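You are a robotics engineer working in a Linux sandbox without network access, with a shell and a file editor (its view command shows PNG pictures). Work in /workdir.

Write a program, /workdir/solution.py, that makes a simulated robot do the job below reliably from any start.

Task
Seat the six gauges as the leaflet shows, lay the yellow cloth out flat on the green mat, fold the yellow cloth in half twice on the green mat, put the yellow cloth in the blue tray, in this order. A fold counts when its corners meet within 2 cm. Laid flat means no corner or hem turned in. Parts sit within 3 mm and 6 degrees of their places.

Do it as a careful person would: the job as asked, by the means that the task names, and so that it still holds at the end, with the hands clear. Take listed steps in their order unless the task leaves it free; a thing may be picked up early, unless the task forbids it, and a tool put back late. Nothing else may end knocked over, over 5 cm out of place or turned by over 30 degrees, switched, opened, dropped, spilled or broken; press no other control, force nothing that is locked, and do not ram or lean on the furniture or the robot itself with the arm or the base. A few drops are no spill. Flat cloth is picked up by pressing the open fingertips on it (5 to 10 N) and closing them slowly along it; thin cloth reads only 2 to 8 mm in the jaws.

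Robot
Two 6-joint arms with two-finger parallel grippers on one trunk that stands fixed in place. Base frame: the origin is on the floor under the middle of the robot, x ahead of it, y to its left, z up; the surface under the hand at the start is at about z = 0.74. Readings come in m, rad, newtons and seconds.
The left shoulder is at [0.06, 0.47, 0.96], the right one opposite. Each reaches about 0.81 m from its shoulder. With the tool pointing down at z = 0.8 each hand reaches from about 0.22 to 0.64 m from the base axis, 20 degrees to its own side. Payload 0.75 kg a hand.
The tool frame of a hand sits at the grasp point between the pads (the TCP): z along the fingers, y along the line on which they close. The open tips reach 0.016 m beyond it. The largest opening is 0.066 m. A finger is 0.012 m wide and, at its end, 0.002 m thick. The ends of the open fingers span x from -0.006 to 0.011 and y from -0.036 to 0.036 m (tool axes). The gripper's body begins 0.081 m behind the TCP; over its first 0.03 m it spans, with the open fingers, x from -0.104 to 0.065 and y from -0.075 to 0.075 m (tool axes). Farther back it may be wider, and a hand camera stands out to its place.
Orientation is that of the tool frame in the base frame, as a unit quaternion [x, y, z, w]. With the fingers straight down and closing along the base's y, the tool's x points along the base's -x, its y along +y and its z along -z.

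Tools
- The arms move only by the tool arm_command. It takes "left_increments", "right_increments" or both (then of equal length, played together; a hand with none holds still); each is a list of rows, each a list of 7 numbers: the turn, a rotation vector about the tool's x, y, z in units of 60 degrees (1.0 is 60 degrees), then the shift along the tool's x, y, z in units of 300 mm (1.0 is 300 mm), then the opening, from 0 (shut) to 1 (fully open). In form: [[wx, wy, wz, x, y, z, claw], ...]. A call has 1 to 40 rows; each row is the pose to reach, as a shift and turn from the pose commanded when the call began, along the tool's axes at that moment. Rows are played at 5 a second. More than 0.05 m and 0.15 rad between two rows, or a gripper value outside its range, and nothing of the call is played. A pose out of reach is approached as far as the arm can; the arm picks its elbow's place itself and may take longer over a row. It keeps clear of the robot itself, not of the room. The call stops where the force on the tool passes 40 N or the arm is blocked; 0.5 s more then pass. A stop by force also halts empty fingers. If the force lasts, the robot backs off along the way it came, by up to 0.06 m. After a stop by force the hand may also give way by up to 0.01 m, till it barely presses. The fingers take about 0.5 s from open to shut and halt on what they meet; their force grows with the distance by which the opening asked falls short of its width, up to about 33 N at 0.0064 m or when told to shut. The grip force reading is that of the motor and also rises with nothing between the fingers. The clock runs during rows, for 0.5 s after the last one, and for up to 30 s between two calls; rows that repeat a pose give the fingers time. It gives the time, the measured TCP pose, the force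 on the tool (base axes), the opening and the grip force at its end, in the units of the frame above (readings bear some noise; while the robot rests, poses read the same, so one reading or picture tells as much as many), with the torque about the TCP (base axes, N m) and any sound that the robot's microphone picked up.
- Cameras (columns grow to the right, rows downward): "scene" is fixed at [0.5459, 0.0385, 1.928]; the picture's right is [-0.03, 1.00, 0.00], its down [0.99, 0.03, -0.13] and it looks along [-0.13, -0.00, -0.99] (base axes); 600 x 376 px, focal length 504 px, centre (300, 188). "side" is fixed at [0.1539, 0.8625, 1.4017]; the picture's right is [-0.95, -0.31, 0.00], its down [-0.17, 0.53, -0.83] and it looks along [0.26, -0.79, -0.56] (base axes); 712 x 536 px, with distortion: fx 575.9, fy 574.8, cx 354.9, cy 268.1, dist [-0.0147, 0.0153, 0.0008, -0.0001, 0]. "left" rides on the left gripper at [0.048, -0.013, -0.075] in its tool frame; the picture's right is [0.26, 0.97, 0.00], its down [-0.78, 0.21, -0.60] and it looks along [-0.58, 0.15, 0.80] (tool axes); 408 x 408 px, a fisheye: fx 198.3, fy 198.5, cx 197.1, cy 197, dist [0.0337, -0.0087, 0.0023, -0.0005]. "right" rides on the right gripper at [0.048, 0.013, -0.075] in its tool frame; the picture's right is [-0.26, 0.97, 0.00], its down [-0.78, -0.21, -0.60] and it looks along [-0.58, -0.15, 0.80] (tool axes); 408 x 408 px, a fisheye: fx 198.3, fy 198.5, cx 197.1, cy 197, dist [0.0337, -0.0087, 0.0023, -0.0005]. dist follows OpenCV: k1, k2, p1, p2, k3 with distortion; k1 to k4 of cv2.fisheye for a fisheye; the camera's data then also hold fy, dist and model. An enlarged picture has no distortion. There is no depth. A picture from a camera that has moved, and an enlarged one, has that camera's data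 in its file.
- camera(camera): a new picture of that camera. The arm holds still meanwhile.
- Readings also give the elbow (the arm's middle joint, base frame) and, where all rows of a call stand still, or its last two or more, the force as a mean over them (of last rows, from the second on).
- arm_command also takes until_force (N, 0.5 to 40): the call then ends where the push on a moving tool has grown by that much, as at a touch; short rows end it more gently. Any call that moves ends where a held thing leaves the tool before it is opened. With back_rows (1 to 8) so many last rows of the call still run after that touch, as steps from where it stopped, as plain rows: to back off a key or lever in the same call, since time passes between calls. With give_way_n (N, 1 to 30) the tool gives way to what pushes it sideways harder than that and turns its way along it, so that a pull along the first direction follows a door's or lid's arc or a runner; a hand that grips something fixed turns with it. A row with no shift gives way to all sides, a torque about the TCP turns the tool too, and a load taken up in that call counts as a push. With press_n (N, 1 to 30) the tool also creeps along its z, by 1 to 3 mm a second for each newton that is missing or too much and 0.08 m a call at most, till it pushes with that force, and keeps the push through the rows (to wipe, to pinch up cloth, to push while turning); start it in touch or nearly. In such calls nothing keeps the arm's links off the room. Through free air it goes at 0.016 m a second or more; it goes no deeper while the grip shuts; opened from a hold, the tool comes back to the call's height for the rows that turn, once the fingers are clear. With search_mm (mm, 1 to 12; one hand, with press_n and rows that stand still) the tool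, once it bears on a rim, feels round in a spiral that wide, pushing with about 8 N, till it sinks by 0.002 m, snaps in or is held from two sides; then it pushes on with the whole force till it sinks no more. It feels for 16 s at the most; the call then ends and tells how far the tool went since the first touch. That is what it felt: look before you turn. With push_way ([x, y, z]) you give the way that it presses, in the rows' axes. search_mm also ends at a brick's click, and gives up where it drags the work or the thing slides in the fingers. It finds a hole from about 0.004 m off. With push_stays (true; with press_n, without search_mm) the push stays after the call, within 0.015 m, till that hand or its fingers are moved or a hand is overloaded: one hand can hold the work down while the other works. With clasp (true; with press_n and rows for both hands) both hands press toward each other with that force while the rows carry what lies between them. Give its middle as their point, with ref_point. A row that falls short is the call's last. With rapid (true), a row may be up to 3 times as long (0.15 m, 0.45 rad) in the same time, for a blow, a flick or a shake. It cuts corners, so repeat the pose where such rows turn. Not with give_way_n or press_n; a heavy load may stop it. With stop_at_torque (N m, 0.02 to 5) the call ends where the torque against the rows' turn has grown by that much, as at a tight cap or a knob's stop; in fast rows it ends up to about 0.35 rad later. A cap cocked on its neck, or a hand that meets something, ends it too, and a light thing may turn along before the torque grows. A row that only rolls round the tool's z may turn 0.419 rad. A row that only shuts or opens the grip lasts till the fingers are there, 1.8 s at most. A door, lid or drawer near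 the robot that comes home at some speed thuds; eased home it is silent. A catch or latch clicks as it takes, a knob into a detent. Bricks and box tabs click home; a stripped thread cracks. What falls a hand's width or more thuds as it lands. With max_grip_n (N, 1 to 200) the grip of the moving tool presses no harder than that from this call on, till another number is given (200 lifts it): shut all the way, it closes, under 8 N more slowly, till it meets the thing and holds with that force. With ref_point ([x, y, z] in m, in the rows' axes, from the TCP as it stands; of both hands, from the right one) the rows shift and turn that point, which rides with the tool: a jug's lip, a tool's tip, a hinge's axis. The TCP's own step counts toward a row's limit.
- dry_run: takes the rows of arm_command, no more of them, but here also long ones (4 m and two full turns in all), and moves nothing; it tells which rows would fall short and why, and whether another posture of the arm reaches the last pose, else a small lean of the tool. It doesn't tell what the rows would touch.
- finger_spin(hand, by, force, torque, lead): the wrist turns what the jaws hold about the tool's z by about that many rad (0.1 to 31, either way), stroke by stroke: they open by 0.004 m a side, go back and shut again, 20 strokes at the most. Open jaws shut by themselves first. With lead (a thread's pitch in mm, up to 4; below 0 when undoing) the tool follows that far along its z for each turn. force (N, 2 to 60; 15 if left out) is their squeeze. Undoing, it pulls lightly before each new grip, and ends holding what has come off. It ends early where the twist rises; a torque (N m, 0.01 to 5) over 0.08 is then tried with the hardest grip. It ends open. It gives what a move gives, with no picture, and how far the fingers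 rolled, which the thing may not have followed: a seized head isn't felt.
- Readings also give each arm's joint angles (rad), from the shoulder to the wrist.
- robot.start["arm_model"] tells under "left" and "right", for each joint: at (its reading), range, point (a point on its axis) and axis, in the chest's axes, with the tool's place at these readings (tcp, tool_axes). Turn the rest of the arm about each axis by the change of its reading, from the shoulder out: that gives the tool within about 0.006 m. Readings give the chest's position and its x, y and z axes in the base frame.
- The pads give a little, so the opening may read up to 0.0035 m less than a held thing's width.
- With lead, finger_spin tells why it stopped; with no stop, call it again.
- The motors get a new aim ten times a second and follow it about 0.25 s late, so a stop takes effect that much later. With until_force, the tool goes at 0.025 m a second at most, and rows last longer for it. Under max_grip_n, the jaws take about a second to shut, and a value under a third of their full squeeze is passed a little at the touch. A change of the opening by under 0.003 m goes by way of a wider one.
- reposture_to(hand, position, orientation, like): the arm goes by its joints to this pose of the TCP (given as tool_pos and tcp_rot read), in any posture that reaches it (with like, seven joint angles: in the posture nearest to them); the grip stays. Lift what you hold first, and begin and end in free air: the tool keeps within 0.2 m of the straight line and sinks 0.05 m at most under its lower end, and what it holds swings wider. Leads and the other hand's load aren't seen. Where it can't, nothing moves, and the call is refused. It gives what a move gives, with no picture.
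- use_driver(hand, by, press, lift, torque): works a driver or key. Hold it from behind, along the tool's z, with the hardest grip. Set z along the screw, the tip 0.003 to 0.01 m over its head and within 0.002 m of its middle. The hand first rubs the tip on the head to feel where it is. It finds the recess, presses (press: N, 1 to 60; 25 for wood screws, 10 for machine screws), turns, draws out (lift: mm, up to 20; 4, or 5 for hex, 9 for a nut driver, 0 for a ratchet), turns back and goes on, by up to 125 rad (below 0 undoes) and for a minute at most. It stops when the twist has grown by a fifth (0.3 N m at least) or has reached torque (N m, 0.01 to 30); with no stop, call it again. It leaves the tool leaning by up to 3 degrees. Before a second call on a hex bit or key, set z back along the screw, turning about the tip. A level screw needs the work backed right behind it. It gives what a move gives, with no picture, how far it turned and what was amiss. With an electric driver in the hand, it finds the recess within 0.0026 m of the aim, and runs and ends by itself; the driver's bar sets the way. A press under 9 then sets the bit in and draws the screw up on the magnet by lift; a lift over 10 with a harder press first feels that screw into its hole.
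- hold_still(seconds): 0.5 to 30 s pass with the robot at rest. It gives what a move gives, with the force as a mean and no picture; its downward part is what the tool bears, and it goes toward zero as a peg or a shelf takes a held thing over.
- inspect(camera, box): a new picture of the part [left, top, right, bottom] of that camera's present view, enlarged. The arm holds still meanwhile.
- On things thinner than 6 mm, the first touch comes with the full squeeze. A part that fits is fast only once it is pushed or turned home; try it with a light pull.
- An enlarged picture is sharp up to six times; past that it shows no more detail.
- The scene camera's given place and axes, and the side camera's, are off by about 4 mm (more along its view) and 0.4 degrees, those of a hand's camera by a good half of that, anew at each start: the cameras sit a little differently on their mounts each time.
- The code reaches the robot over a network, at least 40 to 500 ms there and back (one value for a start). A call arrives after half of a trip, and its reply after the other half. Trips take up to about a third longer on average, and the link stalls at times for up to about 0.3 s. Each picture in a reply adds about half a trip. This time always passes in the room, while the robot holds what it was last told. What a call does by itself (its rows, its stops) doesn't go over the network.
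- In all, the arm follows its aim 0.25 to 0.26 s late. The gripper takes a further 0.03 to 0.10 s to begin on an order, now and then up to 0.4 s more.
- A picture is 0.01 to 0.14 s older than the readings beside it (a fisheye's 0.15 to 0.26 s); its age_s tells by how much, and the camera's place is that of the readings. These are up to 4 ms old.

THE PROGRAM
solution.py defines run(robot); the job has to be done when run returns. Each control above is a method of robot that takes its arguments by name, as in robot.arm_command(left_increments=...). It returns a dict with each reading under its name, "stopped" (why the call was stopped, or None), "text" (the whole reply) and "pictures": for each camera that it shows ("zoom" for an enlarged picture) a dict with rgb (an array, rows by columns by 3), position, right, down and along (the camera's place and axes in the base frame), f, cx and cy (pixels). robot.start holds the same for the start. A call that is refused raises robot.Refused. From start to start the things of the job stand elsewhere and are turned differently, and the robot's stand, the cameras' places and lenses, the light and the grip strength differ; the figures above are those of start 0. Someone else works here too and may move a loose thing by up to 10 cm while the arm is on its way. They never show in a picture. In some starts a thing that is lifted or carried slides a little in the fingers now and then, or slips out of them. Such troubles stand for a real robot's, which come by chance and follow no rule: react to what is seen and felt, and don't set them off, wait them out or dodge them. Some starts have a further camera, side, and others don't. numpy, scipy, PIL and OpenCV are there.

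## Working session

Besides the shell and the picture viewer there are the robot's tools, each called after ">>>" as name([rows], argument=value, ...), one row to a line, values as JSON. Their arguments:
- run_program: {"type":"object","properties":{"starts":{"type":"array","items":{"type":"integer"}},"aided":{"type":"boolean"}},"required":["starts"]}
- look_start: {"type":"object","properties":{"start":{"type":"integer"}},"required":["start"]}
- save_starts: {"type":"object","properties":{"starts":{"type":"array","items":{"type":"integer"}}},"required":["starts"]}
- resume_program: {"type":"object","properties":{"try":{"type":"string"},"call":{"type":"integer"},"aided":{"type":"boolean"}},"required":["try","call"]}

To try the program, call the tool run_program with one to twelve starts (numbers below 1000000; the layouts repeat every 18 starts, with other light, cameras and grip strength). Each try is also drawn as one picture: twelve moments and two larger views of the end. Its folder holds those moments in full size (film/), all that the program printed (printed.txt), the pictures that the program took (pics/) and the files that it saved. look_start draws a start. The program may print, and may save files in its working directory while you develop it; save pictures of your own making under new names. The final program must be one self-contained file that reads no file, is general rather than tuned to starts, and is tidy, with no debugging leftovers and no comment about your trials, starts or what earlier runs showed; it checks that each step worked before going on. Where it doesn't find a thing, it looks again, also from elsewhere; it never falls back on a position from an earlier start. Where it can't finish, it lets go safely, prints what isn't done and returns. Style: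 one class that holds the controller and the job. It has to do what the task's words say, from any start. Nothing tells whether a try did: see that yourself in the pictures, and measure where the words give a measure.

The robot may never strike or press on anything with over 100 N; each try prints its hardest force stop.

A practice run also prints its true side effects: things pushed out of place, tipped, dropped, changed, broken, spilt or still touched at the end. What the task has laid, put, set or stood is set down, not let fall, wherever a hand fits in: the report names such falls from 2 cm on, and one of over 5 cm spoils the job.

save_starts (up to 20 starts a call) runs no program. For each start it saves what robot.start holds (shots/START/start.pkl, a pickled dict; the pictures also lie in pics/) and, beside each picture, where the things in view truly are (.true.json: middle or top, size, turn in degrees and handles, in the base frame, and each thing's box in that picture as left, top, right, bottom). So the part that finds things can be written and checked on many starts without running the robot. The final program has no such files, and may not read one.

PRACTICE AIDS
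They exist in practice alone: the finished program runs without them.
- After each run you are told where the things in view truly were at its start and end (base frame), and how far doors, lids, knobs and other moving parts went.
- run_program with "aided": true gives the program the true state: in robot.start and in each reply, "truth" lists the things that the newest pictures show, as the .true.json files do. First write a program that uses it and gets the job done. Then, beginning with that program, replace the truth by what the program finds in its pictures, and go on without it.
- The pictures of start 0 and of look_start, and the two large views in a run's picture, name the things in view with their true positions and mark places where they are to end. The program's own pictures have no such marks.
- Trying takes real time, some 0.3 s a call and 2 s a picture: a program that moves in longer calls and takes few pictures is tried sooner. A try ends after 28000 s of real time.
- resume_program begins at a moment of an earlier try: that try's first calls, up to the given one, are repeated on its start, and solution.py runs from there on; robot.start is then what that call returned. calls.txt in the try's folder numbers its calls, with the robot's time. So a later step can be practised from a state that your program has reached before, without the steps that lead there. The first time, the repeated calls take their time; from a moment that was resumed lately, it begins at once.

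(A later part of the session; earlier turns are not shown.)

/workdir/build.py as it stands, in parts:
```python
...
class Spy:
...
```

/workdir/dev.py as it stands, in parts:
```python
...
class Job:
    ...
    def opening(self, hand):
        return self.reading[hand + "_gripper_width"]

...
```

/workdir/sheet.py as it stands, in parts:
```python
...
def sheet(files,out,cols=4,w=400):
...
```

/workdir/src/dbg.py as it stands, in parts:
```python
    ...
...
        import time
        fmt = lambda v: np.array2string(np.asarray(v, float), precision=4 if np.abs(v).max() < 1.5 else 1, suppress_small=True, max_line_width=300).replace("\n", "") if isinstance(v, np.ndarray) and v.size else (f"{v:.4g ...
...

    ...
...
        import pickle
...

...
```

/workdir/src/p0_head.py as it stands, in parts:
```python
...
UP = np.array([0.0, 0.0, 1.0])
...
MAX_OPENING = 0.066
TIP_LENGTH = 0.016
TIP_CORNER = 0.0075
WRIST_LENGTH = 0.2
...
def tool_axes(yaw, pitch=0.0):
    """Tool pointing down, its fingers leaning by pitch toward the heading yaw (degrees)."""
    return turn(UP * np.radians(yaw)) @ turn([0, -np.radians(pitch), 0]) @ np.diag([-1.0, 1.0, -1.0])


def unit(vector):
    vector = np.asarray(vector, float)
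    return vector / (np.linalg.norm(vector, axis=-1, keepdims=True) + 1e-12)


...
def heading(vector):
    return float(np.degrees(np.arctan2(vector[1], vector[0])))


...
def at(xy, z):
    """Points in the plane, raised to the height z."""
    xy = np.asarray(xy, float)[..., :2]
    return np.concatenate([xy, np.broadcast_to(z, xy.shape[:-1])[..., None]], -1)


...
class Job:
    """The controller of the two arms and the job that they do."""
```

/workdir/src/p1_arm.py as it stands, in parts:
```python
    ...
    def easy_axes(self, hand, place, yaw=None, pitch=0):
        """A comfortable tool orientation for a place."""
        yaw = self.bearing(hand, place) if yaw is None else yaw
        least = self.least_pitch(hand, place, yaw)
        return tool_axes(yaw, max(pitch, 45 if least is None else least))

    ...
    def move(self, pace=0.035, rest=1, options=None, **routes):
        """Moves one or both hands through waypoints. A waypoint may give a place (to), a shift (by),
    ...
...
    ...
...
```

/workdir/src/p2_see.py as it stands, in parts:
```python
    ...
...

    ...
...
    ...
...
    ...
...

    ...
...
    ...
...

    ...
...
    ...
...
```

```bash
        """Sends motor aims as rows. Returns whether all of them were played."""
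        rows = {hand: [] for hand in aims}
        for pairs in zip(*(zip(aim, aim[1:]) for aim in aims.values())):
            spins = [turn_of(start[1].T @ end[1]) for start, end in pairs]
            count = max(max(length(end[0] - start[0]) / 0.048, length(spin) / 0.145, 1.0)
                        for (start, end), spin in zip(pairs, spins))
            for hand, (start, end), spin in zip(aims, pairs, spins):
                for part in np.linspace(0, 1, int(np.ceil(count)) + 1)[1:]:
                    rows[hand].append((start[0] + part * (end[0] - start[0]), start[1] @ turn(part * spin),
                                       start[2] + part * (end[2] - start[2])))
        rows = {hand: path + path[-1:] * rest for hand, path in rows.items()}
        for first in range(0, len(next(iter(rows.values()))), 40):
            call = {}
            for hand, path in rows.items():
                place, axes = self.aim[hand]
                call[hand + "_increments"] = [
                    np.r_[turn_of(axes.T @ row[1]) / (np.pi / 3), (row[0] - place) @ axes / 0.3,
                          np.clip(row[2], 0, 1)].tolist() for row in path[first:first + 40]]
            self.reading = self.robot.arm_command(**call, **options)
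            for hand, path in rows.items():
                last = path[first:first + 40][-1]
                self.aim[hand], self.claw[hand] = last[:2], last[2]
            self.trace_call(rows, options)  #dbg
            if self.reading["stopped"] or "out of reach" in self.reading["text"]:
                for hand in rows:
                    self.resume(hand, exact=bool(self.reading["stopped"]))
                return False
        return True

    def resume(self, hand, exact):
        """Takes up the pose at which a call has left a hand."""
        joints = self.joints[hand] = self.read_joints(hand)
        self.goal[hand] = self.pose(hand)
        self.aim[hand] = self.forward(hand, joints + (0 if exact else self.lag(hand, joints, 0)))[:2]
        if self.claw[hand] > 0:
            self.claw[hand] = min(1.0, self.opening(hand) / MAX_OPENING)

    def settle(self, hands, across=0.001, height=0.003, tries=5):
        """Corrects the hands until they rest at their goals. Returns whether they do."""
        for attempt in range(tries + 1):
            aims = {}
            for hand in hands:
                now = self.read_joints(hand)
                miss = self.goal[hand][0] - self.pose(hand)[0]
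                if length(miss[:2]) < across and abs(miss[2]) < height:
                    continue
                place = self.goal[hand][0] - UP * miss[2] * (abs(miss[2]) < height)
                wanted = self.joints[hand] = self.inverse(hand, place, self.goal[hand][1], now)
                if attempt == tries:
                    return False
                step = wanted - now
                sent = self.inverse(hand, *self.aim[hand], now, true=False)
                slide = np.where(np.abs(step) > 0.002, np.sign(step), self.slide[hand])
                target = sent + step + 0.7 * (self.lag(hand, now, slide) - self.lag(hand, now, self.slide[hand]))
                self.slide[hand] = slide
                self.bias[hand] += np.clip(target - wanted - self.lag(hand, wanted, slide), -0.015, 0.015)
                self.bias[hand] = np.clip(self.bias[hand], -0.03, 0.03)
                aims[hand] = [(*self.aim[hand], self.claw[hand]), (*self.forward(hand, target)[:2], self.claw[hand])]
            if not aims:
                return True
            self.play(aims, 1, {})
        return False

    def park(self, *hands):
        """Raises the hands and draws them back out of the overhead camera's view."""
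        routes = {}
        for hand in hands:
            place, axes = self.goal[hand]
            raised = at(place, max(place[2], 0.92))
            if self.stretch(hand, raised, axes)[0] > 0.575:
                raised[:2] -= 0.03 * way(self.bearing(hand, place))
            between = np.array([min(place[0], 0.3), 0.25 * SIDE[hand], 1.04])
            routes[hand] = [{"to": raised}, {"to": between, "axes": self.easy_axes(hand, between)},
                            {"to": [0.15, 0.22 * SIDE[hand], 1.06], "axes": tool_axes(-70 * SIDE[hand])}]
            if length(place - routes[hand][2]["to"]) < 0.02:
                del routes[hand]
        if routes:
            self.move(pace=0.045, rest=0, **routes)

EOF
cat > src/p2_see.py <<'EOF'
    # ---------------------------------------------------------------- cameras

    def wrap_picture(self, raw, camera):
        """A picture with its colours balanced and its camera's data in one place."""
        axes = turn(turn_of(np.array([raw["right"], raw["down"], raw["along"]])))
        rgb = np.clip(raw["rgb"] * self.gain.get(camera, 1.0), 0, 255).astype(np.uint8)
        return {"rgb": rgb, "place": np.array(raw["position"], float), "axes": axes,
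                "f": np.array([raw["f"], raw.get("fy", raw["f"])]), "centre": np.array([raw["cx"], raw["cy"]]) - 0.5,
                "fisheye": np.array(raw["dist"]) if raw.get("model") == "fisheye" else None}

    @staticmethod
    def project(picture, points):
        local = (np.asarray(points) - picture["place"]) @ picture["axes"].T
        if picture["fisheye"] is None:
            flat = local[..., :2] / np.maximum(local[..., 2:], 1e-3)
        else:
            angle = np.arctan2(length(local[..., :2]), local[..., 2])
            flat = unit(local[..., :2]) * (angle * np.polyval([*picture["fisheye"][::-1], 1], angle ** 2))[..., None]
        return flat * picture["f"] + picture["centre"]

    @staticmethod
    def rays(picture, pixels):
        """Unit rays through pixels, in the camera's own axes."""
        flat = (np.asarray(pixels, float) - picture["centre"]) / picture["f"]
        if picture["fisheye"] is None:
            return unit(at(flat, 1.0))
        radius = angle = length(flat)
        for _ in range(4):
            angle = radius / np.polyval([*picture["fisheye"][::-1], 1], angle ** 2)
        return at(unit(flat) * np.sin(angle)[..., None], np.cos(angle))

    def on_plane(self, picture, pixels, z):
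        rays = self.rays(picture, pixels) @ picture["axes"]
        return picture["place"] + rays * ((z - picture["place"][2]) / np.minimum(rays[..., 2], -1e-3))[..., None]

    def sample(self, picture, points, image=None):
        """What a picture shows at a grid of points, and which of them it shows."""
        image = picture["rgb"] if image is None else image
        pixels = self.project(picture, points).astype(np.float32)
        seen = ((pixels > 0.5) & (pixels < np.array(image.shape[1::-1]) - 1.5)).all(-1)
        if picture["fisheye"] is not None:
            seen &= length(pixels - picture["centre"]) < 215
        return cv2.remap(image, pixels, None, cv2.INTER_LINEAR, borderMode=cv2.BORDER_REPLICATE), seen

    @staticmethod
    def plane(corner, shape, z, step=MAP_STEP):
        """A level grid of points: rows run along x, columns along y."""
        return at(np.asarray(corner)[:2] + step * np.moveaxis(np.indices(shape), 0, -1), z)

    def take(self, camera, points=None):
        """A new picture; with points, an enlarged one that shows them. Its pose is the best one known."""
        if points is None:
            picture = self.frames[camera] = self.wrap_picture(self.robot.camera(camera=camera)["pictures"][camera], camera)
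        else:
            frame = self.frames[camera]
            if camera in HANDS:
                frame = dict(frame, **self.camera_pose(camera, *self.pose(camera)))
            size = np.array(frame["rgb"].shape[1::-1])
            pixels = self.project(frame, np.reshape(points, (-1, 3)))
            low = np.clip(pixels.min(0), 0, size - 24)
            picture = self.enlarge(camera, low, np.clip(pixels.max(0), low + 24, size))
        if camera in HANDS:
            picture["joints"] = self.picture_joints(camera, picture)
            picture.update(self.camera_pose(camera, *self.true_forward(camera, picture["joints"])[:2]))
        elif self.scene_pose:
            picture.update(self.scene_pose)
        self.trace_picture(camera, picture)  #dbg
        return picture

    def enlarge(self, camera, low, high):
        reply = self.robot.inspect(camera=camera, box=[*map(float, low), *map(float, high)])
        return self.wrap_picture(reply["pictures"]["zoom"], camera)

    def picture_joints(self, hand, picture):
        """The joint readings that belong to a hand camera's stated pose."""
        axes = picture["axes"].T @ self.mount[hand]["turn"]
        place = picture["place"] - axes @ self.mount[hand]["place"]
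        return self.inverse(hand, place, axes, self.read_joints(hand), true=False)

    def camera_pose(self, hand, place, axes):
        mount = self.mount[hand]
        return {"place": place + axes @ (mount["place"] + mount["shift"]), "axes": mount["turn"] @ axes.T}

    def tool_pose(self, hand, picture):
        mount = self.mount[hand]
        axes = picture["axes"].T @ mount["turn"]
        return picture["place"] - axes @ (mount["place"] + mount["shift"]), axes

    # ---------------------------------------------------------------- colours

    @staticmethod
    def tints(rgb, sigma=0.8):
        """Redness, yellowness and lightness as logarithms, so that shade leaves the first two alone."""
        log = np.log(blur(rgb, sigma).astype(np.float32) + 6)
        return log[..., 0] - log[..., 1], log[..., 1] - log[..., 2], log[..., 1]

    def is_mat(self, rgb):
        red, yellow, light = self.tints(rgb)
        return (red < -0.2) & (yellow > 0.04) & (yellow < 0.5) & (light > 3.3)

    def is_wood(self, rgb):
        red, yellow, light = self.tints(rgb)
        return (red > 0.07) & (red < 0.33) & (yellow > 0.14) & (yellow < 0.62) & (light > 4.3)

    def is_bench(self, rgb, margin):
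        bare = cv2.morphologyEx((self.is_mat(rgb) | self.is_wood(rgb)).astype(np.uint8), cv2.MORPH_CLOSE, disc(margin + 1))
        return cv2.erode(cv2.morphologyEx(bare, cv2.MORPH_OPEN, disc(margin + 2)), disc(margin))

    def balance(self, camera):
        """Sets a camera's colour gains so that the mat has its known colour."""
        self.gain.pop(camera, None)
        picture = self.take(camera)
        mat = cv2.erode(largest_blob(self.is_mat(picture["rgb"])).astype(np.uint8), disc(3)) > 0
        if mat.sum() < 500:
            raise Trouble(f"the {camera} camera does not show the green mat")
        self.gain[camera] = MAT_COLOUR / np.median(picture["rgb"][mat], axis=0)
        picture["rgb"] = np.clip(picture["rgb"] * self.gain[camera], 0, 255).astype(np.uint8)
        return picture

    # ---------------------------------------------------------------- the map of the bench

    def mosaic(self, pictures, points):
        image = np.zeros((*points.shape[:2], 3), np.uint8)
        for picture in pictures:
            part, seen = self.sample(picture, points)
            image[seen] = part[seen]
        return image

    def take_tiles(self, low, high):
        """Enlarged overhead pictures that cover a part of the bench at about the map's fineness."""
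        frame = self.frames["scene"]
        full = np.array(frame["rgb"].shape[1::-1])
        size = full / min(6.0, (frame["place"][2] - TABLE_Z) / frame["f"][0] / MAP_STEP)
        shape = np.ceil((np.asarray(high) - low) / 0.02).astype(int) + 1
        pixels = self.project(frame, self.plane(low, shape, TABLE_Z, 0.02)).reshape(-1, 2)
        pixels = pixels[((pixels > 0) & (pixels < full)).all(1)]
        tiles = []
        while len(pixels) > 3:
            top = pixels[:, 1].min() - 2
            corner = np.array([pixels[pixels[:, 1] < top + size[1] - 2, 0].min() - 2, top])
            corner = np.clip(corner, 0, full - size)
            tiles.append(dict(self.enlarge("scene", corner, corner + size), **self.scene_pose))
            pixels = pixels[~((pixels >= corner) & (pixels <= corner + size)).all(1)]
        return tiles

    def find_mat(self, pictures):
        """The mat's middle and turn, and points on its edges with the side that each belongs to."""
        points = self.plane(MAP_ORIGIN, MAP_SHAPE, MAT_Z)
        image = self.mosaic(pictures, points)
        mask = largest_blob(cv2.morphologyEx(self.is_mat(image).astype(np.uint8), cv2.MORPH_OPEN, disc(4)))
        if mask.sum() * MAP_STEP ** 2 < 0.05:
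            raise Trouble("the green mat is not in view")
        middle, _, angle = cv2.minAreaRect(outline_of(mask).astype(np.float32))
        middle, angle = MAP_ORIGIN + np.array(middle) * MAP_STEP, wrap(angle, 90)
        colour = blur(image.astype(np.float32), 0.7)
        excess = colour[..., 0] - colour[..., 1]
        offsets, edges = np.arange(-14, 14.1, 0.25) * 1e-3, []
        for side in range(4):
            out, along = way(angle + 90 * side), way(angle + 90 * side + 90)
            for slide in np.linspace(-0.17, 0.17, 35):
                line = middle + slide * along + (MAT_SIZE[side % 2] / 2 + offsets[:, None]) * out
                values = ndimage.map_coordinates(excess, ((line - MAP_ORIGIN) / MAP_STEP).T, order=1)
                inner, outer = values[:12].mean(), values[-12:].mean()
                if inner < -20 and outer > 15:
                    edges.append((side, line[np.argmax(values > (inner + outer) / 2)]))
        return middle, angle, edges

    def survey(self):
        """Maps the bench; the mat's known size corrects the overhead camera's pose."""
        self.park(*HANDS)
        frame = self.balance("scene")
        self.scene_pose = {"place": frame["place"], "axes": frame["axes"]}
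        middle = self.find_mat([frame])[0]
        tiles = self.take_tiles(middle + [-0.23, -0.52], middle + [0.21, 0.62])
        middle, angle, edges = self.find_mat([frame] + tiles)
        sides = np.array([side for side, _ in edges])
        pixels = self.project(frame, at([point for _, point in edges], MAT_Z))

        def posed(change):
            return {"place": frame["place"] + change[:3], "axes": frame["axes"] @ turn(change[3:6])}

        def misses(change):
            points = self.on_plane(dict(frame, **posed(change)), pixels, MAT_Z)[:, :2] - middle - change[6:8]
            gaps = (points * way(angle + change[8] + 90 * sides).T).sum(1) - MAT_SIZE[sides % 2] / 2
            return np.r_[gaps / 0.001, change[:6] / [0.004, 0.004, 0.012, 0.007, 0.007, 0.007]]

        change = optimize.least_squares(misses, np.zeros(9), loss="soft_l1", x_scale=0.01).x
        self.scene_pose = posed(change)
        self.mat, self.mat_yaw = middle + change[6:8], angle + change[8]
        self.log("survey", change, self.mat, self.mat_yaw, len(tiles))  #dbg
        for picture in [frame] + tiles:
            picture.update(self.scene_pose)
        grid = self.plane(MAP_ORIGIN, MAP_SHAPE, TABLE_Z)
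        self.mat_mask = self.on_mat(grid).astype(np.uint8)
        grid[..., 2] += (MAT_Z - TABLE_Z) * cv2.dilate(self.mat_mask, disc(3))
        self.tiles = [frame] + tiles
        image = self.mosaic(self.tiles, grid)
        image = np.dstack([image, 255 * self.is_bench(image, 3)]).astype(np.uint8)
        self.map = [image, blur(image, 1.5), blur(image, 4)]

    def on_mat(self, points, margin=0.0):
        local = (np.asarray(points)[..., :2] - self.mat) @ np.array([way(self.mat_yaw), way(self.mat_yaw + 90)]).T
        return (np.abs(local) < MAT_SIZE / 2 - margin).all(-1)

    def ground(self, point):
        return MAT_Z if self.on_mat(point) else TABLE_Z

    # ---------------------------------------------------------------- where a hand truly is

    def map_view(self, place, axes, rays, pixel_angle):
        """The map as a camera would see it, which pixels show bare bench, and their distances."""
        world = rays @ axes.astype(np.float32)
        sink = np.minimum(world[..., 2], -0.02)

        def hit(z):
            distance = ((z - place[2]) / sink).astype(np.float32)
            cell = (place[:2] - MAP_ORIGIN).astype(np.float32) + distance[..., None] * world[..., :2]
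            return distance, np.ascontiguousarray(cell[..., ::-1] / np.float32(MAP_STEP))

        (near, near_cell), (far, far_cell) = hit(MAT_Z), hit(TABLE_Z)
        raised = (cv2.remap(self.mat_mask, near_cell, None, cv2.INTER_NEAREST)
                  | cv2.remap(self.mat_mask, far_cell, None, cv2.INTER_NEAREST)) > 0
        distance, cell = np.where(raised, near, far), np.where(raised[..., None], near_cell, far_cell)
        footprint = distance * pixel_angle / np.sqrt(-sink) / MAP_STEP
        image = cv2.remap(self.map[0], cell, None, cv2.INTER_LINEAR)
        for least, level in zip((2.5, 7), self.map[1:]):
            image = np.where((footprint > least)[..., None], cv2.remap(level, cell, None, cv2.INTER_LINEAR), image)
        return image[..., :3], (image[..., 3] > 200) & (sink < -0.15), distance

    @staticmethod
    def texture(rgb, mask, fine, coarse):
        """Band-passed lightness and redness of a picture's masked part, with even contrast."""
        log = np.log(rgb.astype(np.float32) + 8)
        layers = np.dstack([log[..., 0] + log[..., 1], 2 * (log[..., 0] - log[..., 1])]) * mask[..., None]
        weights = [blur(mask, sigma)[..., None] + 1e-4 for sigma in (fine, coarse)]
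        layers = blur(layers, fine) / weights[0] - blur(layers, coarse) / weights[1]
        return layers / np.sqrt(blur((layers ** 2).sum(-1) * mask, coarse)[..., None] / weights[1] + 0.03 ** 2)

    def match_map(self, picture, rough):
        """Aligns a hand camera's picture with the map: its pose, the likeness and the pose's covariance."""
        place, axes = picture["place"], picture["axes"]
        bench = 255 * self.is_bench(picture["rgb"], 2)
        prior = np.diag(1 / np.repeat([0.02, 0.08] if rough else [0.003, 0.012], 3) ** 2)
        levels = [(4, 3, 12, 6), (4, 1.2, 5, 5)] * rough + [(2, 1.5, 6, 2), (2, 1, 4, 3), (1, 1, 4, 3)]
        for step, fine, coarse, rounds in levels:
            size = (picture["rgb"].shape[1] // step, picture["rgb"].shape[0] // step)
            pixels = np.moveaxis(np.indices(size[::-1]), 0, -1)[..., ::-1] * step + (step - 1) / 2
            rays = self.rays(picture, pixels).astype(np.float32)
            image = cv2.resize(picture["rgb"], size, interpolation=cv2.INTER_AREA)
            bare = cv2.resize(bench, size, interpolation=cv2.INTER_AREA) > 200
            slopes = [slope / (slope ** 2).sum(-1, keepdims=True) for slope in np.gradient(rays, axis=(0, 1))]
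            for _ in range(rounds):
                view, known, distance = self.map_view(place, axes, rays, step / picture["f"][0])
                mask = (known & bare).astype(np.float32)
                seen, mapped = self.texture(image, mask, fine, coarse), self.texture(view, mask, fine, coarse)
                used = cv2.erode(mask, disc(1)) > 0
                if used.sum() * step ** 2 < 3000:
                    return picture["place"], picture["axes"], 0.0, None
                edges = np.gradient((seen + mapped) / 2, axis=(0, 1))
                pull = sum(edge[used][..., None] * slope[used][:, None] for edge, slope in zip(edges, slopes))
                effect = np.concatenate([pull / distance[used][:, None, None], np.cross(rays[used][:, None], pull)], -1)
                effect, miss = effect.reshape(-1, 6), (seen - mapped)[used].ravel()
                both, one, other = (blur((a * b).sum(-1) * mask, coarse)[used]
                                    for a, b in ((seen, mapped), (seen, seen), (mapped, mapped)))
                trust = 0.1 + np.clip(both / np.sqrt(one * other + 1e-6), 0, 1) ** 2 if step < 4 else 1 + 0 * both
                weighted = effect.T * (np.repeat(trust, 2) / (1 + miss ** 2) / (30 * fine ** 2))
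                information = weighted @ effect + prior
                drift = np.r_[axes @ (place - picture["place"]), turn_of(picture["axes"] @ axes.T)]
                change = np.linalg.solve(information, weighted @ miss - prior @ drift)
                place, axes = place + change[:3] @ axes, turn(-change[3:]) @ axes
        likeness = (seen * mapped)[used].sum() / np.sqrt((seen ** 2)[used].sum() * (mapped ** 2)[used].sum())
        return place, axes, likeness, np.linalg.inv(information)

    def locate(self, hand, picture=None, rough=False):
        """A hand camera's picture with its measured pose; the measurement also calibrates the arm."""
        picture = picture or self.take(hand)
        place, axes, likeness, covariance = self.match_map(picture, rough)
        picture["located"] = likeness > (0.5 if rough else 0.3)
        self.log("locate", hand, round(likeness, 2), (place - picture["place"]) * 1e3, np.degrees(turn_of(axes.T @ picture["axes"])))  #dbg
        if picture["located"]:
            picture.update(place=place, axes=axes)
            tool = self.tool_pose(hand, picture)
            carry = np.kron(np.eye(2), axes.T)
            carry[:3, 3:] = np.cross(axes, tool[0] - place).T
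            noise = carry @ covariance @ carry.T + np.diag(np.repeat([0.0006, 0.002], 3) ** 2)
            for _ in range(1 + rough):
                self.learn_pose(hand, picture["joints"], *tool, noise * (1 + rough))
        return picture

    def find_fingertips(self, hand, picture):
        """Corrects the hand camera's place on the gripper by where it sees the open fingers' tips."""
        place, axes = self.tool_pose(hand, picture)
        tips = np.array([[TIP_CORNER, side * self.opening(hand) / 2, TIP_LENGTH] for side in (-1, 1)])
        light = picture["rgb"].max(-1).astype(np.float32)
        found = []
        for tip in tips:
            guess, ahead = self.project(picture, place + (tip + [[0, 0, 0], [0.005, -0.1 * tip[1], 0]]) @ axes.T)
            pixels = guess + np.moveaxis(np.indices((145, 145)), 0, -1) * 0.25 - 18
            values = cv2.remap(light, pixels.astype(np.float32), None, cv2.INTER_CUBIC)
            dark, bright = np.percentile(values, [8, 70])
            if bright < dark + 40:
                return
            finger = pixels[largest_blob(values < (dark + bright) / 2)]
            found.append(finger[np.argmax(finger @ unit(ahead - guess))])

        def misses(shift):
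            moved = dict(picture, place=place + axes @ (self.mount[hand]["place"] + shift))
            return np.r_[(self.project(moved, place + tips @ axes.T) - found).ravel(), shift / 0.004]

        fit = optimize.least_squares(misses, np.zeros(3), x_scale=0.001)
        self.log("tips", hand, fit.x * 1e3, fit.fun)  #dbg
        if np.abs(fit.fun[:4]).max() < 2.5 and length(fit.x) < 0.012:
            self.mount[hand]["shift"] = fit.x

    def calibrate(self):
        """Looks at the bench from several poses with both hands to learn their errors."""
        views = [(-0.1, 0.14, 0.99, 0, 0), (-0.12, 0.3, 0.93, 25, 0), (0.04, 0.25, 0.94, -10, 25), (-0.1, 0.17, 0.92, -25, 15)]
        located = dict.fromkeys(HANDS, 0)
        for x, y, z, yaw, pitch in views:
            routes = {}
            for hand in HANDS:
                place = at(self.mat + [x, y * SIDE[hand]], z)
                axes = self.easy_axes(hand, place, self.bearing(hand, place) + yaw * SIDE[hand], pitch)
                routes[hand] = {"to": place, "axes": axes, "claw": 1.0}
            self.move(pace=0.045, rest=2, **routes)
            for hand in HANDS:
                picture = None
                if hand not in self.gain:
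                    picture = self.balance(hand)
                    self.find_fingertips(hand, picture)
                located[hand] += self.locate(hand, picture, rough=located[hand] < 3)["located"]
        if min(located.values()) < 2:
            raise Trouble("the hands cannot find their place over the bench")

EOF
cat > src/dbg.py <<'EOF'
    # debugging aids (not in the final build)
    def log(self, *a):
        if not hasattr(self, "_f"):
            import time; self._f = open("log.txt", "w"); self._t = time.time(); self._np = 0; self._calls = []
        import time
        fmt = lambda v: np.array2string(np.asarray(v, float), precision=4 if np.abs(v).max() < 1.5 else 1, suppress_small=True, max_line_width=300).replace("\n", "") if isinstance(v, np.ndarray) and v.size else (f"{v:.4g}" if isinstance(v, (float, np.floating)) else str(v))
        self._f.write(f"[c{self.robot._n} t{self.reading['time_s']:.0f} w{time.time() - self._t:.0f}] " + " ".join(" ".join(fmt(v).split()) for v in a) + "\n"); self._f.flush()

    def trace_call(self, rows, options):
        r = self.reading
        extra = [l for l in r["text"].split("\n") if not l.startswith(("time_s", "left_", "right_", "chest", "left joints", "right joints", "stops so far"))]
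        self.log("  mv", len(next(iter(rows.values()))), *[f"{h[0]}:{np.round(self.pose(h)[0], 3).tolist()} e{np.round((self.pose(h)[0] - self.goal[h][0]) * 1e3, 1).tolist()} F{np.round(r[h + '_ft_force']).astype(int).tolist()} w{self.opening(h) * 1e3:.1f} g{r[h + '_finger_force']}".replace(", ", ",") for h in rows], *([options] if options else []), *extra)

    def trace_picture(self, camera, picture):
        pass

    def dump(self, name, **data):
        import pickle
        self.log("dump", name)
        pickle.dump(data, open(f"d_{self.robot._n:04d}_{name}.pkl", "wb"))

    def save_state(self, name):
        import pickle
        pickle.dump({k: v for k, v in self.__dict__.items() if k not in ("robot", "_f", "_t", "_np", "_calls")}, open(f"state_{name}.pkl", "wb"))
        self.log("STATE", name)

    def truth(self, name):
        for t in self.robot._last.get("truth", []):
            if t["name"] == name: return t

EOF
cat > build.py <<'EOF'
"""build.py [final | experiment.py]"""
import sys,glob,re,os
os.chdir('/workdir')
arg=sys.argv[1] if len(sys.argv)>1 else None
parts=[open(f).read() for f in sorted(glob.glob('src/p*.py'))]
consts=''; inits=''
for i,p in enumerate(parts):
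    m=re.search(r'#BEGIN CONSTANTS\n(.*?)#END CONSTANTS\n',p,re.S)
    if m: consts+='\n'+m.group(1); p=p.replace(m.group(0),'')
    parts[i]=p
src=''.join(parts).replace('#CONSTANTS\n',consts).replace('        #INIT\n',open('src/init.txt').read())
if arg=='final':
    src='\n'.join(l for l in src.split('\n') if '#dbg' not in l).rstrip()+'\n\n\ndef run(robot):\n    Job(robot).run()\n'
    open('solution.py','w').write(src)
else:
    src+=open('src/dbg.py').read()+'''
class Spy:
    def __init__(s,r): s.r=r; s.start=r.start; s.Refused=r.Refused; s._n=0; s._last=r.start
    def __getattr__(s,k):
        def f(**kw):
            s._n+=1; o=getattr(s.r,k)(**kw)
            if 'truth' in o: s._last=o
            return o
        return f
def restore(robot,path):
    import pickle
    j=Job.__new__(Job); j.__dict__.update(pickle.load(open(path,'rb'))); j.robot=Spy(robot); return j
cv2.setNumThreads(1)
'''
    open('dev.py','w').write(src)
    open('solution.py','w').write(src+(open(arg).read() if arg else 'def run(robot):\n    Job(Spy(robot)).run()\n'))
EOF
echo '        self.scene_pose = self.mat = self.mat_yaw = self.mat_mask = self.map = self.tiles = None' > src/init.txt
mkdir -p exp; cat > exp/e1.py <<'EOF'
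def run(robot):
    j=Job(Spy(robot)); j.log('go'); j.survey(); j.calibrate(); j.save_state('cal')
    m=j.mat; rng=np.random.default_rng(1)
    for k in range(5):
        P={h:at(m+[rng.uniform(-.15,.12),SIDE[h]*rng.uniform(.15,.4)],rng.uniform(.91,.95)) for h in HANDS}
        j.move(**{h:dict(to=P[h],axes=j.easy_axes(h,P[h],pitch=15)) for h in HANDS})
        j.log('settle',j.settle(HANDS)); j.locate('left')
        j.move(pace=0.008,**{h:dict(by=[0,0,-0.03]) for h in HANDS})
        j.log('settle',j.settle(HANDS))
    j.park(*HANDS); j.log('done')
EOF
python3 build.py exp/e1.py; python3 - <<'EOF'
import pickle,numpy as np,sys
sys.path.insert(0,'/workdir')
from dev import *
class R: Refused=Exception
out={h:[] for h in HANDS}
for s in range(18):
    R.start=pickle.load(open(f'/workdir/shots/{s}/start.pkl','rb')); j=Job(Spy(R))
    for h in HANDS:
        j.log=lambda *a:out[h].append(np.r_[a[2],a[3][:4]]); j.find_fingertips(h,j.wrap_picture(R.start['pictures'][h],h))
for h in HANDS:
    a=np.array(out[h]); print(h,len(a),np.median(a,0).round(2),a.std(0).round(2)); print(np.abs(a[:,3:]).max(1).round(1))
EOF
```

```text
left 18 [-1.3  -0.02  1.47  0.06  0.21 -0.02 -0.17] [1.51 1.35 1.7  0.21 0.92 0.32 0.98]
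[0.3 0.5 0.3 0.6 0.5 0.1 0.1 0.1 0.2 0.4 0.1 0.5 0.2 1.  0.3 0.2 0.1 3.8]
right 18 [-0.45 -1.12  0.77 -0.02 -0.19  0.02  0.15] [3.66 1.91 7.44 0.76 1.29 0.59 1.21]
[0.2 5.1 0.7 1.5 0.2 0.3 0.7 0.4 1.6 0.5 0.4 1.5 0.8 0.1 0.1 0.4 0.1 0.2]
```

>>> run_program(starts=[4,11], aided=true)

```text
start 4: the program crashed; ended at 13 s after 12 calls; force stops 0; side effects: none; picture: runs/007_start4/film.png
truly, at the start (base frame, m): green plug gauge middle [0.548, 0.408, 0.778], turned 90.0 degrees; orange plug gauge middle [0.392, 0.222, 0.778], turned 108.0 degrees; blue plug gauge middle [0.465, 0.452, 0.778], turned -143.0 degrees; black plug gauge middle [0.409, 0.29, 0.778], turned 135.0 degrees; small ring gauge middle [0.524, 0.318, 0.748], turned 100.0 degrees; large ring gauge middle [0.52, 0.236, 0.75], turned 157.0 degrees; yellow cloth middle [0.467, -0.405, 0.766], its own corners [[0.39, -0.392, 0.777], [0.471, -0.473, 0.742], [0.438, -0.471, 0.764], [0.486, -0.292, 0.741]], 19% lying open; green mat top [0.561, -0.03, 0.743], turned 90.0 degrees; cloth tray top [0.686, -0.365, 0.744], turned -90.0 degrees
truly, at the end (base frame, m): green plug gauge middle [0.548, 0.408, 0.778], turned 90.0 degrees; orange plug gauge middle [0.392, 0.222, 0.778], turned 108.0 degrees; blue plug gauge middle [0.465, 0.452, 0.778], turned -143.0 degrees; black plug gauge middle [0.409, 0.29, 0.778], turned 135.0 degrees; small ring gauge middle [0.524, 0.318, 0.748], turned 100.0 degrees; large ring gauge middle [0.52, 0.236, 0.75], turned 157.0 degrees; yellow cloth middle [0.467, -0.405, 0.766], its own corners [[0.39, -0.392, 0.777], [0.471, -0.473, 0.742], [0.438, -0.471, 0.764], [0.486, -0.292, 0.741]], 19% lying open; green mat top [0.561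, -0.03, 0.743], turned 90.0 degrees; cloth tray top [0.686, -0.365, 0.744], turned -90.0 degrees; gauge stand middle [0.636, 0.305, 0.762], turned -90.0 degrees; blue tray middle [0.686, -0.365, 0.755], turned -90.0 degrees; knurled spindle nut middle [0.606, 0.54, 0.749], turned -90.0 degrees; ball bearing middle [0.466, 0.622, 0.746], turned -91.0 degrees; encoder disc middle [0.563, 0.626, 0.746], turned -86.0 degrees; spindle housing middle [0.658, 0.619, 0.773], turned -97.0 degrees
Traceback (most recent call last):
  File "solution.py", line 716, in run
    j=Job(Spy(robot)); j.log('go'); j.survey(); j.calibrate(); j.save_state('cal')
                                                ~~~~~~~~~~~^^
  File "solution.py", line 668, in calibrate
    located[hand] += self.locate(hand, picture, rough=located[hand] < 3)["located"]
                     ~~~~~~~~~~~^^^^^^^^^^^^^^^^^^^^^^^^^^^^^^^^^^^^^^^^
  File "solution.py", line 614, in locate
    place, axes, likeness, covariance = self.match_map(picture, rough)
                                        ~~~~~~~~~~~~~~^^^^^^^^^^^^^^^^
  File "solution.py", line 581, in match_map
    levels = [(4, 3, 12, 6), (4, 1.2, 5, 5)] * rough + [(2, 1.5, 6, 2), (2, 1, 4, 3), (1, 1, 4, 3)]
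             ~~~~~~~~~~~~~~~~~~~~~~~~~~~~~~~~^~~~~~~
TypeError: can't multiply sequence by non-int of type 'numpy.bool'

start 11: the program crashed; ended at 12 s after 13 calls; force stops 0; side effects: none; picture: runs/007_start11/film.png
truly, at the start (base frame, m): green plug gauge middle [0.415, 0.409, 0.778], turned 58.0 degrees; orange plug gauge middle [0.345, 0.155, 0.778], turned -159.0 degrees; blue plug gauge middle [0.331, 0.231, 0.778], turned 63.0 degrees; black plug gauge middle [0.43, 0.14, 0.778], turned 1.0 degrees; small ring gauge middle [0.335, 0.406, 0.748], turned -140.0 degrees; large ring gauge middle [0.422, 0.241, 0.75], turned 90.0 degrees; yellow cloth middle [0.362, -0.429, 0.763], its own corners [[0.284, -0.436, 0.756], [0.348, -0.496, 0.742], [0.31, -0.474, 0.768], [0.378, -0.315, 0.741]], 20% lying open; green mat top [0.461, -0.08, 0.743], turned 90.0 degrees; cloth tray top [0.586, -0.415, 0.744], turned -90.0 degrees; gauge stand middle [0.536, 0.255, 0.762], turned -90.0 degrees; blue tray middle [0.586, -0.415, 0.755], turned -90.0 degrees
truly, at the end (base frame, m): green plug gauge middle [0.415, 0.409, 0.778], turned 58.0 degrees; orange plug gauge middle [0.345, 0.155, 0.778], turned -159.0 degrees; blue plug gauge middle [0.331, 0.231, 0.778], turned 63.0 degrees; black plug gauge middle [0.43, 0.14, 0.778], turned 1.0 degrees; small ring gauge middle [0.335, 0.406, 0.748], turned -140.0 degrees; large ring gauge middle [0.422, 0.241, 0.75], turned 90.0 degrees; yellow cloth middle [0.362, -0.429, 0.763], its own corners [[0.284, -0.436, 0.756], [0.348, -0.496, 0.742], [0.31, -0.474, 0.768], [0.378, -0.315, 0.741]], 20% lying open; green mat top [0.461, -0.08, 0.743], turned 90.0 degrees; cloth tray top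 [0.586, -0.415, 0.744], turned -90.0 degrees; gauge stand middle [0.536, 0.255, 0.762], turned -90.0 degrees; blue tray middle [0.586, -0.415, 0.755], turned -90.0 degrees; knurled spindle nut middle [0.506, 0.49, 0.749], turned -90.0 degrees; ball bearing middle [0.366, 0.572, 0.746], turned -91.0 degrees; encoder disc middle [0.463, 0.576, 0.746], turned -86.0 degrees; spindle housing middle [0.558, 0.569, 0.773], turned -97.0 degrees
Traceback (most recent call last):
  File "solution.py", line 716, in run
    j=Job(Spy(robot)); j.log('go'); j.survey(); j.calibrate(); j.save_state('cal')
                                                ~~~~~~~~~~~^^
  File "solution.py", line 668, in calibrate
    located[hand] += self.locate(hand, picture, rough=located[hand] < 3)["located"]
                     ~~~~~~~~~~~^^^^^^^^^^^^^^^^^^^^^^^^^^^^^^^^^^^^^^^^
  File "solution.py", line 614, in locate
    place, axes, likeness, covariance = self.match_map(picture, rough)
                                        ~~~~~~~~~~~~~~^^^^^^^^^^^^^^^^
  File "solution.py", line 581, in match_map
    levels = [(4, 3, 12, 6), (4, 1.2, 5, 5)] * rough + [(2, 1.5, 6, 2), (2, 1, 4, 3), (1, 1, 4, 3)]
             ~~~~~~~~~~~~~~~~~~~~~~~~~~~~~~~~^~~~~~~
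TypeError: can't multiply sequence by non-int of type 'numpy.bool'
```

```bash
cd /workdir; cut -c1-190 runs/007_start4/log.txt | sed 's/ w66.0 g0..//g; s/F\[[^]]*\]//g' | head -70
```

```text
[c0 t0 w0] go
[c1 t3 w2] mv 11 l:[0.153,0.223,1.06] e[2.9,2.8,0.1]  r:[0.15,-0.223,1.062] e[0.4,-3.1,2.3] 
[c7 t3 w7] survey [-0. 0. 0.0088 0.0084 -0.0001 -0. 0.0025 -0.0118 -0.0121] [ 0.562 -0.0323] -0.01211 5
[c8 t9 w10] mv 11 l:[0.462,0.108,0.991] e[-0.2,0.0,1.2]  r:[0.463,-0.173,0.992] e[0.5,-1.0,1.7] 
[c9 t9 w11] tips left [-0.7 1.4 2.9] [ 0.1127 0.2754 -0.0579 -0.3116 -0.1763 0.3517 0.7258]
[c9 t9 w11] locate left 0.78 [-3.9 -5.4 -1. ] [-0.9 -1.1 4.1]
[c10 t9 w12] tips right [ 2. 0.7 -2.2] [-0.1931 -0.0908 0.179 0.0603 0.507 0.1846 -0.5522]
[c10 t9 w12] locate right 0.82 [ 1.8 -13. 7.5] [0.9 1.9 4.7]
[c11 t12 w14] mv 9 l:[0.444,0.269,0.929] e[2.0,1.1,-1.5]  r:[0.442,-0.334,0.93] e[0.2,-1.6,0.0] 
```

```bash
cd /workdir; python3 - <<'EOF'
import re
p='src/p2_see.py'; s=open(p).read()
s=s.replace('picture["located"] = likeness > (0.5 if rough else 0.3)','picture["located"] = bool(likeness > (0.5 if rough else 0.3))')
s=s.replace('side * self.opening(hand) / 2, TIP_LENGTH]','side * self.opening(hand) / 2, TIP_LENGTH - 0.001]')
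open(p,'w').write(s)
p='src/p0_head.py'; s=open(p).read(); s=s.replace('TIP_CORNER = 0.0075','TIP_CORNER = 0.008'); open(p,'w').write(s)
EOF
python3 build.py exp/e1.py
```

```text
(no output)
```

>>> run_program(starts=[4], aided=true)

```text
start 4: the program ran to its end; ended at 79 s after 66 calls; force stops 0; side effects: none; picture: runs/008_start4/film.png
truly, at the start (base frame, m): green plug gauge middle [0.548, 0.408, 0.778], turned 90.0 degrees; orange plug gauge middle [0.392, 0.222, 0.778], turned 108.0 degrees; blue plug gauge middle [0.465, 0.452, 0.778], turned -143.0 degrees; black plug gauge middle [0.409, 0.29, 0.778], turned 135.0 degrees; small ring gauge middle [0.524, 0.318, 0.748], turned 100.0 degrees; large ring gauge middle [0.52, 0.236, 0.75], turned 157.0 degrees; yellow cloth middle [0.467, -0.405, 0.766], its own corners [[0.39, -0.392, 0.777], [0.471, -0.473, 0.742], [0.438, -0.471, 0.764], [0.486, -0.292, 0.741]], 19% lying open; green mat top [0.561, -0.03, 0.743], turned 90.0 degrees; cloth tray top [0.686, -0.365, 0.744], turned -90.0 degrees
truly, at the end (base frame, m): green plug gauge middle [0.548, 0.408, 0.778], turned 90.0 degrees; orange plug gauge middle [0.392, 0.222, 0.778], turned 108.0 degrees; blue plug gauge middle [0.465, 0.452, 0.778], turned -143.0 degrees; black plug gauge middle [0.409, 0.29, 0.778], turned 135.0 degrees; small ring gauge middle [0.524, 0.318, 0.748], turned 100.0 degrees; large ring gauge middle [0.52, 0.236, 0.75], turned 157.0 degrees; yellow cloth middle [0.467, -0.405, 0.766], its own corners [[0.39, -0.392, 0.777], [0.471, -0.473, 0.742], [0.438, -0.471, 0.764], [0.486, -0.292, 0.741]], 19% lying open; green mat top [0.561, -0.03, 0.743], turned 90.0 degrees; cloth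 tray top [0.686, -0.365, 0.744], turned -90.0 degrees
```

```bash
cd /workdir; cut -c1-190 runs/008_start4/log.txt | sed 's/ w6[56].. g0..//g; s/F\[[^]]*\]//g; s/[lr]:\[[^]]*\]//g' | tail -n +8 | tr -s ' '
```

```text
[c10 t9 w12] locate right 0.82 [ 1.8 -13.1 7.4] [0.8 1.9 4.7]
[c11 t12 w13] mv 9 e[2.1,0.9,-1.9] e[0.7,-2.1,-0.3] 
[c12 t12 w15] locate left 0.74 [ 1.9 -1.4 -0.1] [ 0.2301 0.1815 -0.1456]
[c13 t12 w16] locate right 0.78 [ 0.9 1.8 -0.5] [-0.0978 0.1514 0.1722]
[c14 t16 w18] mv 8 e[2.7,-0.3,-1.6] e[0.0,1.1,0.7] 
[c15 t16 w19] locate left 0.69 [-1.7 -0.1 -2.3] [ 0.115 -0.1471 0.1121]
[c16 t16 w21] locate right 0.81 [-0.5 -0.3 -1.8] [0.0222 0.0202 0.029 ]
[c17 t19 w22] mv 7 e[3.0,2.0,-4.9] e[-0.2,-2.9,-0.5] 
[c18 t19 w23] locate left 0.81 [ 0.8658 -0.537 0.8433] [-0.1078 0.089 -0.028 ]
[c19 t19 w25] locate right 0.8 [ 0.4407 -0.2295 0.5138] [0.1139 0.0973 0.0892]
[c19 t19 w25] STATE cal
[c20 t22 w26] mv 8 e[-4.7,-1.2,-3.4] e[0.4,0.9,1.4] 
[c21 t23 w27] mv 2 e[2.2,0.8,0.7] 
[c22 t24 w28] mv 2 e[1.1,-0.3,-0.1] 
[c23 t25 w28] mv 2 e[0.1,0.2,-0.9] e[-0.1,-0.3,1.2] 
[c23 t25 w28] settle True
[c24 t25 w29] locate left 0.79 [-0.0365 -0.376 0.1273] [ 0.165 0.1339 -0.0984]
[c25 t28 w30] mv 5 e[1.3,-0.2,-0.4] e[-1.0,-0.6,-6.8] 
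[c26 t29 w31] mv 2 e[0.0,-0.7,-2.7] e[0.4,-0.7,-4.1] 
[c27 t30 w32] mv 2 e[0.1,-0.3,-4.1] 
[c28 t31 w32] mv 2 e[-0.8,-0.4,-2.5] 
[c28 t31 w32] settle True
[c29 t33 w34] mv 9 e[1.2,1.1,-7.1] e[-0.2,2.5,-2.8] 
[c30 t34 w35] mv 2 e[1.4,0.0,-6.5] e[-0.9,-1.4,-2.0] 
[c31 t36 w35] mv 2 e[-0.7,0.0,-1.1] e[-1.4,-0.1,-2.0] 
[c32 t37 w36] mv 2 e[-0.9,0.2,-1.6] 
[c32 t37 w36] settle True
[c33 t37 w37] locate left 0.7 [-0.0213 -0.5685 -0.0958] [ 0.0307 -0.0661 0.094 ]
[c34 t39 w38] mv 5 e[-1.3,0.4,-0.1] e[-1.2,-0.4,2.1] 
[c35 t40 w39] mv 2 e[-0.2,-0.1,-2.1] e[-1.6,-0.5,0.6] 
[c36 t41 w40] mv 2 e[0.4,-0.4,1.0] 
[c36 t41 w40] settle True
[c37 t43 w41] mv 7 e[-1.9,-0.2,-4.1] e[-0.3,-0.7,0.3] 
[c38 t44 w42] mv 2 e[-1.5,0.7,0.1] 
[c39 t45 w42] mv 2 e[0.4,1.4,1.3] 
[c40 t46 w43] mv 2 e[1.7,0.0,3.0] 
[c41 t48 w44] mv 2 e[1.5,-0.2,5.5] 
[c42 t49 w44] mv 2 e[-2.8,-0.0,0.6] 
[c42 t49 w44] settle False
[c43 t49 w45] locate left 0.73 [ 0.5493 -0.2596 0.2892] [0.1389 0.0711 0.1036]
[c44 t51 w47] mv 5 e[-2.0,-0.2,3.4] e[-1.8,-0.4,2.1] 
[c45 t52 w47] mv 2 e[-1.3,-0.5,-1.1] e[-0.2,-0.0,0.2] 
[c46 t53 w48] mv 2 e[0.3,-1.3,-0.9] 
[c47 t54 w49] mv 2 e[-0.1,-0.3,-1.7] 
[c47 t54 w49] settle True
[c48 t56 w50] mv 6 e[1.2,2.6,-1.0] e[1.1,0.7,-4.1] 
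[c49 t57 w51] mv 2 e[-0.1,-0.9,-0.9] e[-0.4,-0.6,-0.1] 
[c49 t57 w51] settle True
[c50 t57 w52] locate left 0.79 [-0.3712 0.7437 0.3537] [-0.1992 -0.0425 -0.0676]
[c51 t59 w53] mv 5 e[1.2,-2.0,0.3] e[-1.1,-0.9,1.7] 
[c52 t60 w53] mv 2 e[-1.3,-0.3,-4.6] e[-0.9,-0.8,0.2] 
[c53 t61 w54] mv 2 e[-1.4,0.7,-1.9] e[0.5,-0.1,0.3] 
[c54 t62 w55] mv 2 e[-0.1,0.4,-0.9] 
[c54 t62 w55] settle True
[c55 t64 w56] mv 8 e[0.7,1.0,8.5] e[0.9,-1.0,1.4] 
[c56 t66 w57] mv 2 e[-0.7,1.5,-0.2] e[0.8,0.5,0.4] 
[c57 t67 w57] mv 2 e[-0.1,-1.1,-1.3] 
[c58 t68 w58] mv 2 e[-0.3,0.5,-4.4] e[-0.5,1.2,-0.5] 
[c59 t69 w59] mv 2 e[-1.0,-0.3,-2.5] e[-0.4,0.7,-3.2] 
[c60 t70 w59] mv 2 e[-1.7,-1.2,-1.2] 
[c60 t70 w59] settle False
[c61 t70 w60] locate left 0.74 [-0.1934 -0.6554 -0.6621] [0.1095 0.037 0.0195]
[c62 t72 w61] mv 5 e[-1.9,-2.3,-5.8] e[0.1,0.6,0.4] 
[c63 t73 w62] mv 2 e[0.2,0.6,-5.3] 
[c64 t74 w63] mv 2 e[0.4,1.5,-4.9] 
[c65 t75 w64] mv 2 e[-0.4,0.5,-1.6] 
[c65 t75 w64] settle True
[c66 t79 w65] mv 14 e[-2.8,2.7,-1.9] e[2.0,0.1,-2.3] 
[c66 t79 w65] done
```

```bash
cd /workdir; cat > exp/common.py <<'EOF'
TIP=np.array([0.002,0,0.016])
def tcp(p,axes): return np.asarray(p)-axes@TIP
def corners(j):
    c=j.truth('yellow cloth'); j.log('cloth',c['own_corners'],c['lies_open'],c['top_z']); return np.array(c['own_corners'])
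def over(j,r=0.23,c=None,z=0.74):
    c=j.mat if c is None else c
    p=j.take('scene',at(c+r*np.array([[1,1],[1,-1],[-1,1],[-1,-1]]),z)); return p
def side(j,c,r=0.25):
    if 'side' not in j.frames: j.frames['side']=j.wrap_picture(j.robot.start['pictures']['side'] if 'side' in j.robot.start.get('pictures',{}) else j.robot.camera(camera='side')['pictures']['side'],'side')
    px=j.project(j.frames['side'],np.asarray(c)+r*np.array(list(itertools.product([-.6,.6],[-1,1],[-1,1]))))
    return j.enlarge('side',np.clip(px.min(0),0,[690,510]),np.clip(px.max(0),20,[712,536]))
def pinch(j,T,opening=0.04,depth=0.012,pics=True,rows=3):
    """T: hand->(xy,axes)"""
    g={h:at(T[h][0],j.ground(T[h][0])+0.0015) for h in T}; A={h:T[h][1] for h in T}; c=opening/MAX_OPENING
    j.move(**{h:[dict(to=tcp(g[h],A[h])+UP*0.14,axes=A[h],claw=c),dict(by=-UP*0.1)] for h in T})
    j.settle(list(T),0.002,0.008,2)
    if pics:
        for h in T: j.locate(h)
    j.move(pace=0.012,**{h:dict(to=tcp(g[h],A[h])-UP*depth) for h in T})
    j.move(rest=1,**{h:dict(claw=0,rows=rows) for h in T})
    if pics:
        for h in T: j.take(h)
    j.move(pace=0.012,**{h:dict(to=tcp(g[h],A[h])+UP*0.04) for h in T})
    if pics:
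        for h in T: j.take(h)
EOF
cat > exp/e2.py <<'EOF'
def run(robot):
    j=Job(Spy(robot)); j.log('go'); j.survey(); j.calibrate(); j.save_state('cal'); m=j.mat
    j.move(left=dict(to=at(m+[0,0.12],0.95),axes=tool_axes(-15,0))); side(j,j.goal['left'][0]+UP*0.08,0.13)
    j.move(left=dict(axes=tool_axes(-105,0))); side(j,j.goal['left'][0]+UP*0.08,0.13)
    j.park('left'); k=corners(j)[3]; c=np.array(j.truth('yellow cloth')['centre'])
    p=k[:2]+0.015*unit(c[:2]-k[:2])
    pinch(j,{'right':(p,tool_axes(heading(k-c),0))})
    top=at(m+[-0.05,-0.12],1.2)
    j.move(right=[dict(by=UP*0.15),dict(to=top,axes=j.easy_axes('right',top,pitch=40))],rest=5); j.save_state('hang')
    side(j,top-UP*0.2); corners(j); j.take('right'); over(j)
    P=[at(m+[0.0,0.13],1.18),at(m+[-0.02,0.06],1.0),at(m+[-0.05,-0.06],0.86),at(m+[-0.08,-0.17],0.775)]
    j.move(right=[dict(to=p,axes=j.easy_axes('right',p,pitch=20)) for p in P],pace=0.03); side(j,at(m,0.8)); corners(j)
    j.move(right=dict(claw=0.6)); j.park('right'); over(j); corners(j); j.save_state('laid')
EOF
cat exp/common.py exp/e2.py > tmp/e.py; python3 build.py tmp/e.py
```

```text
(no output)
```

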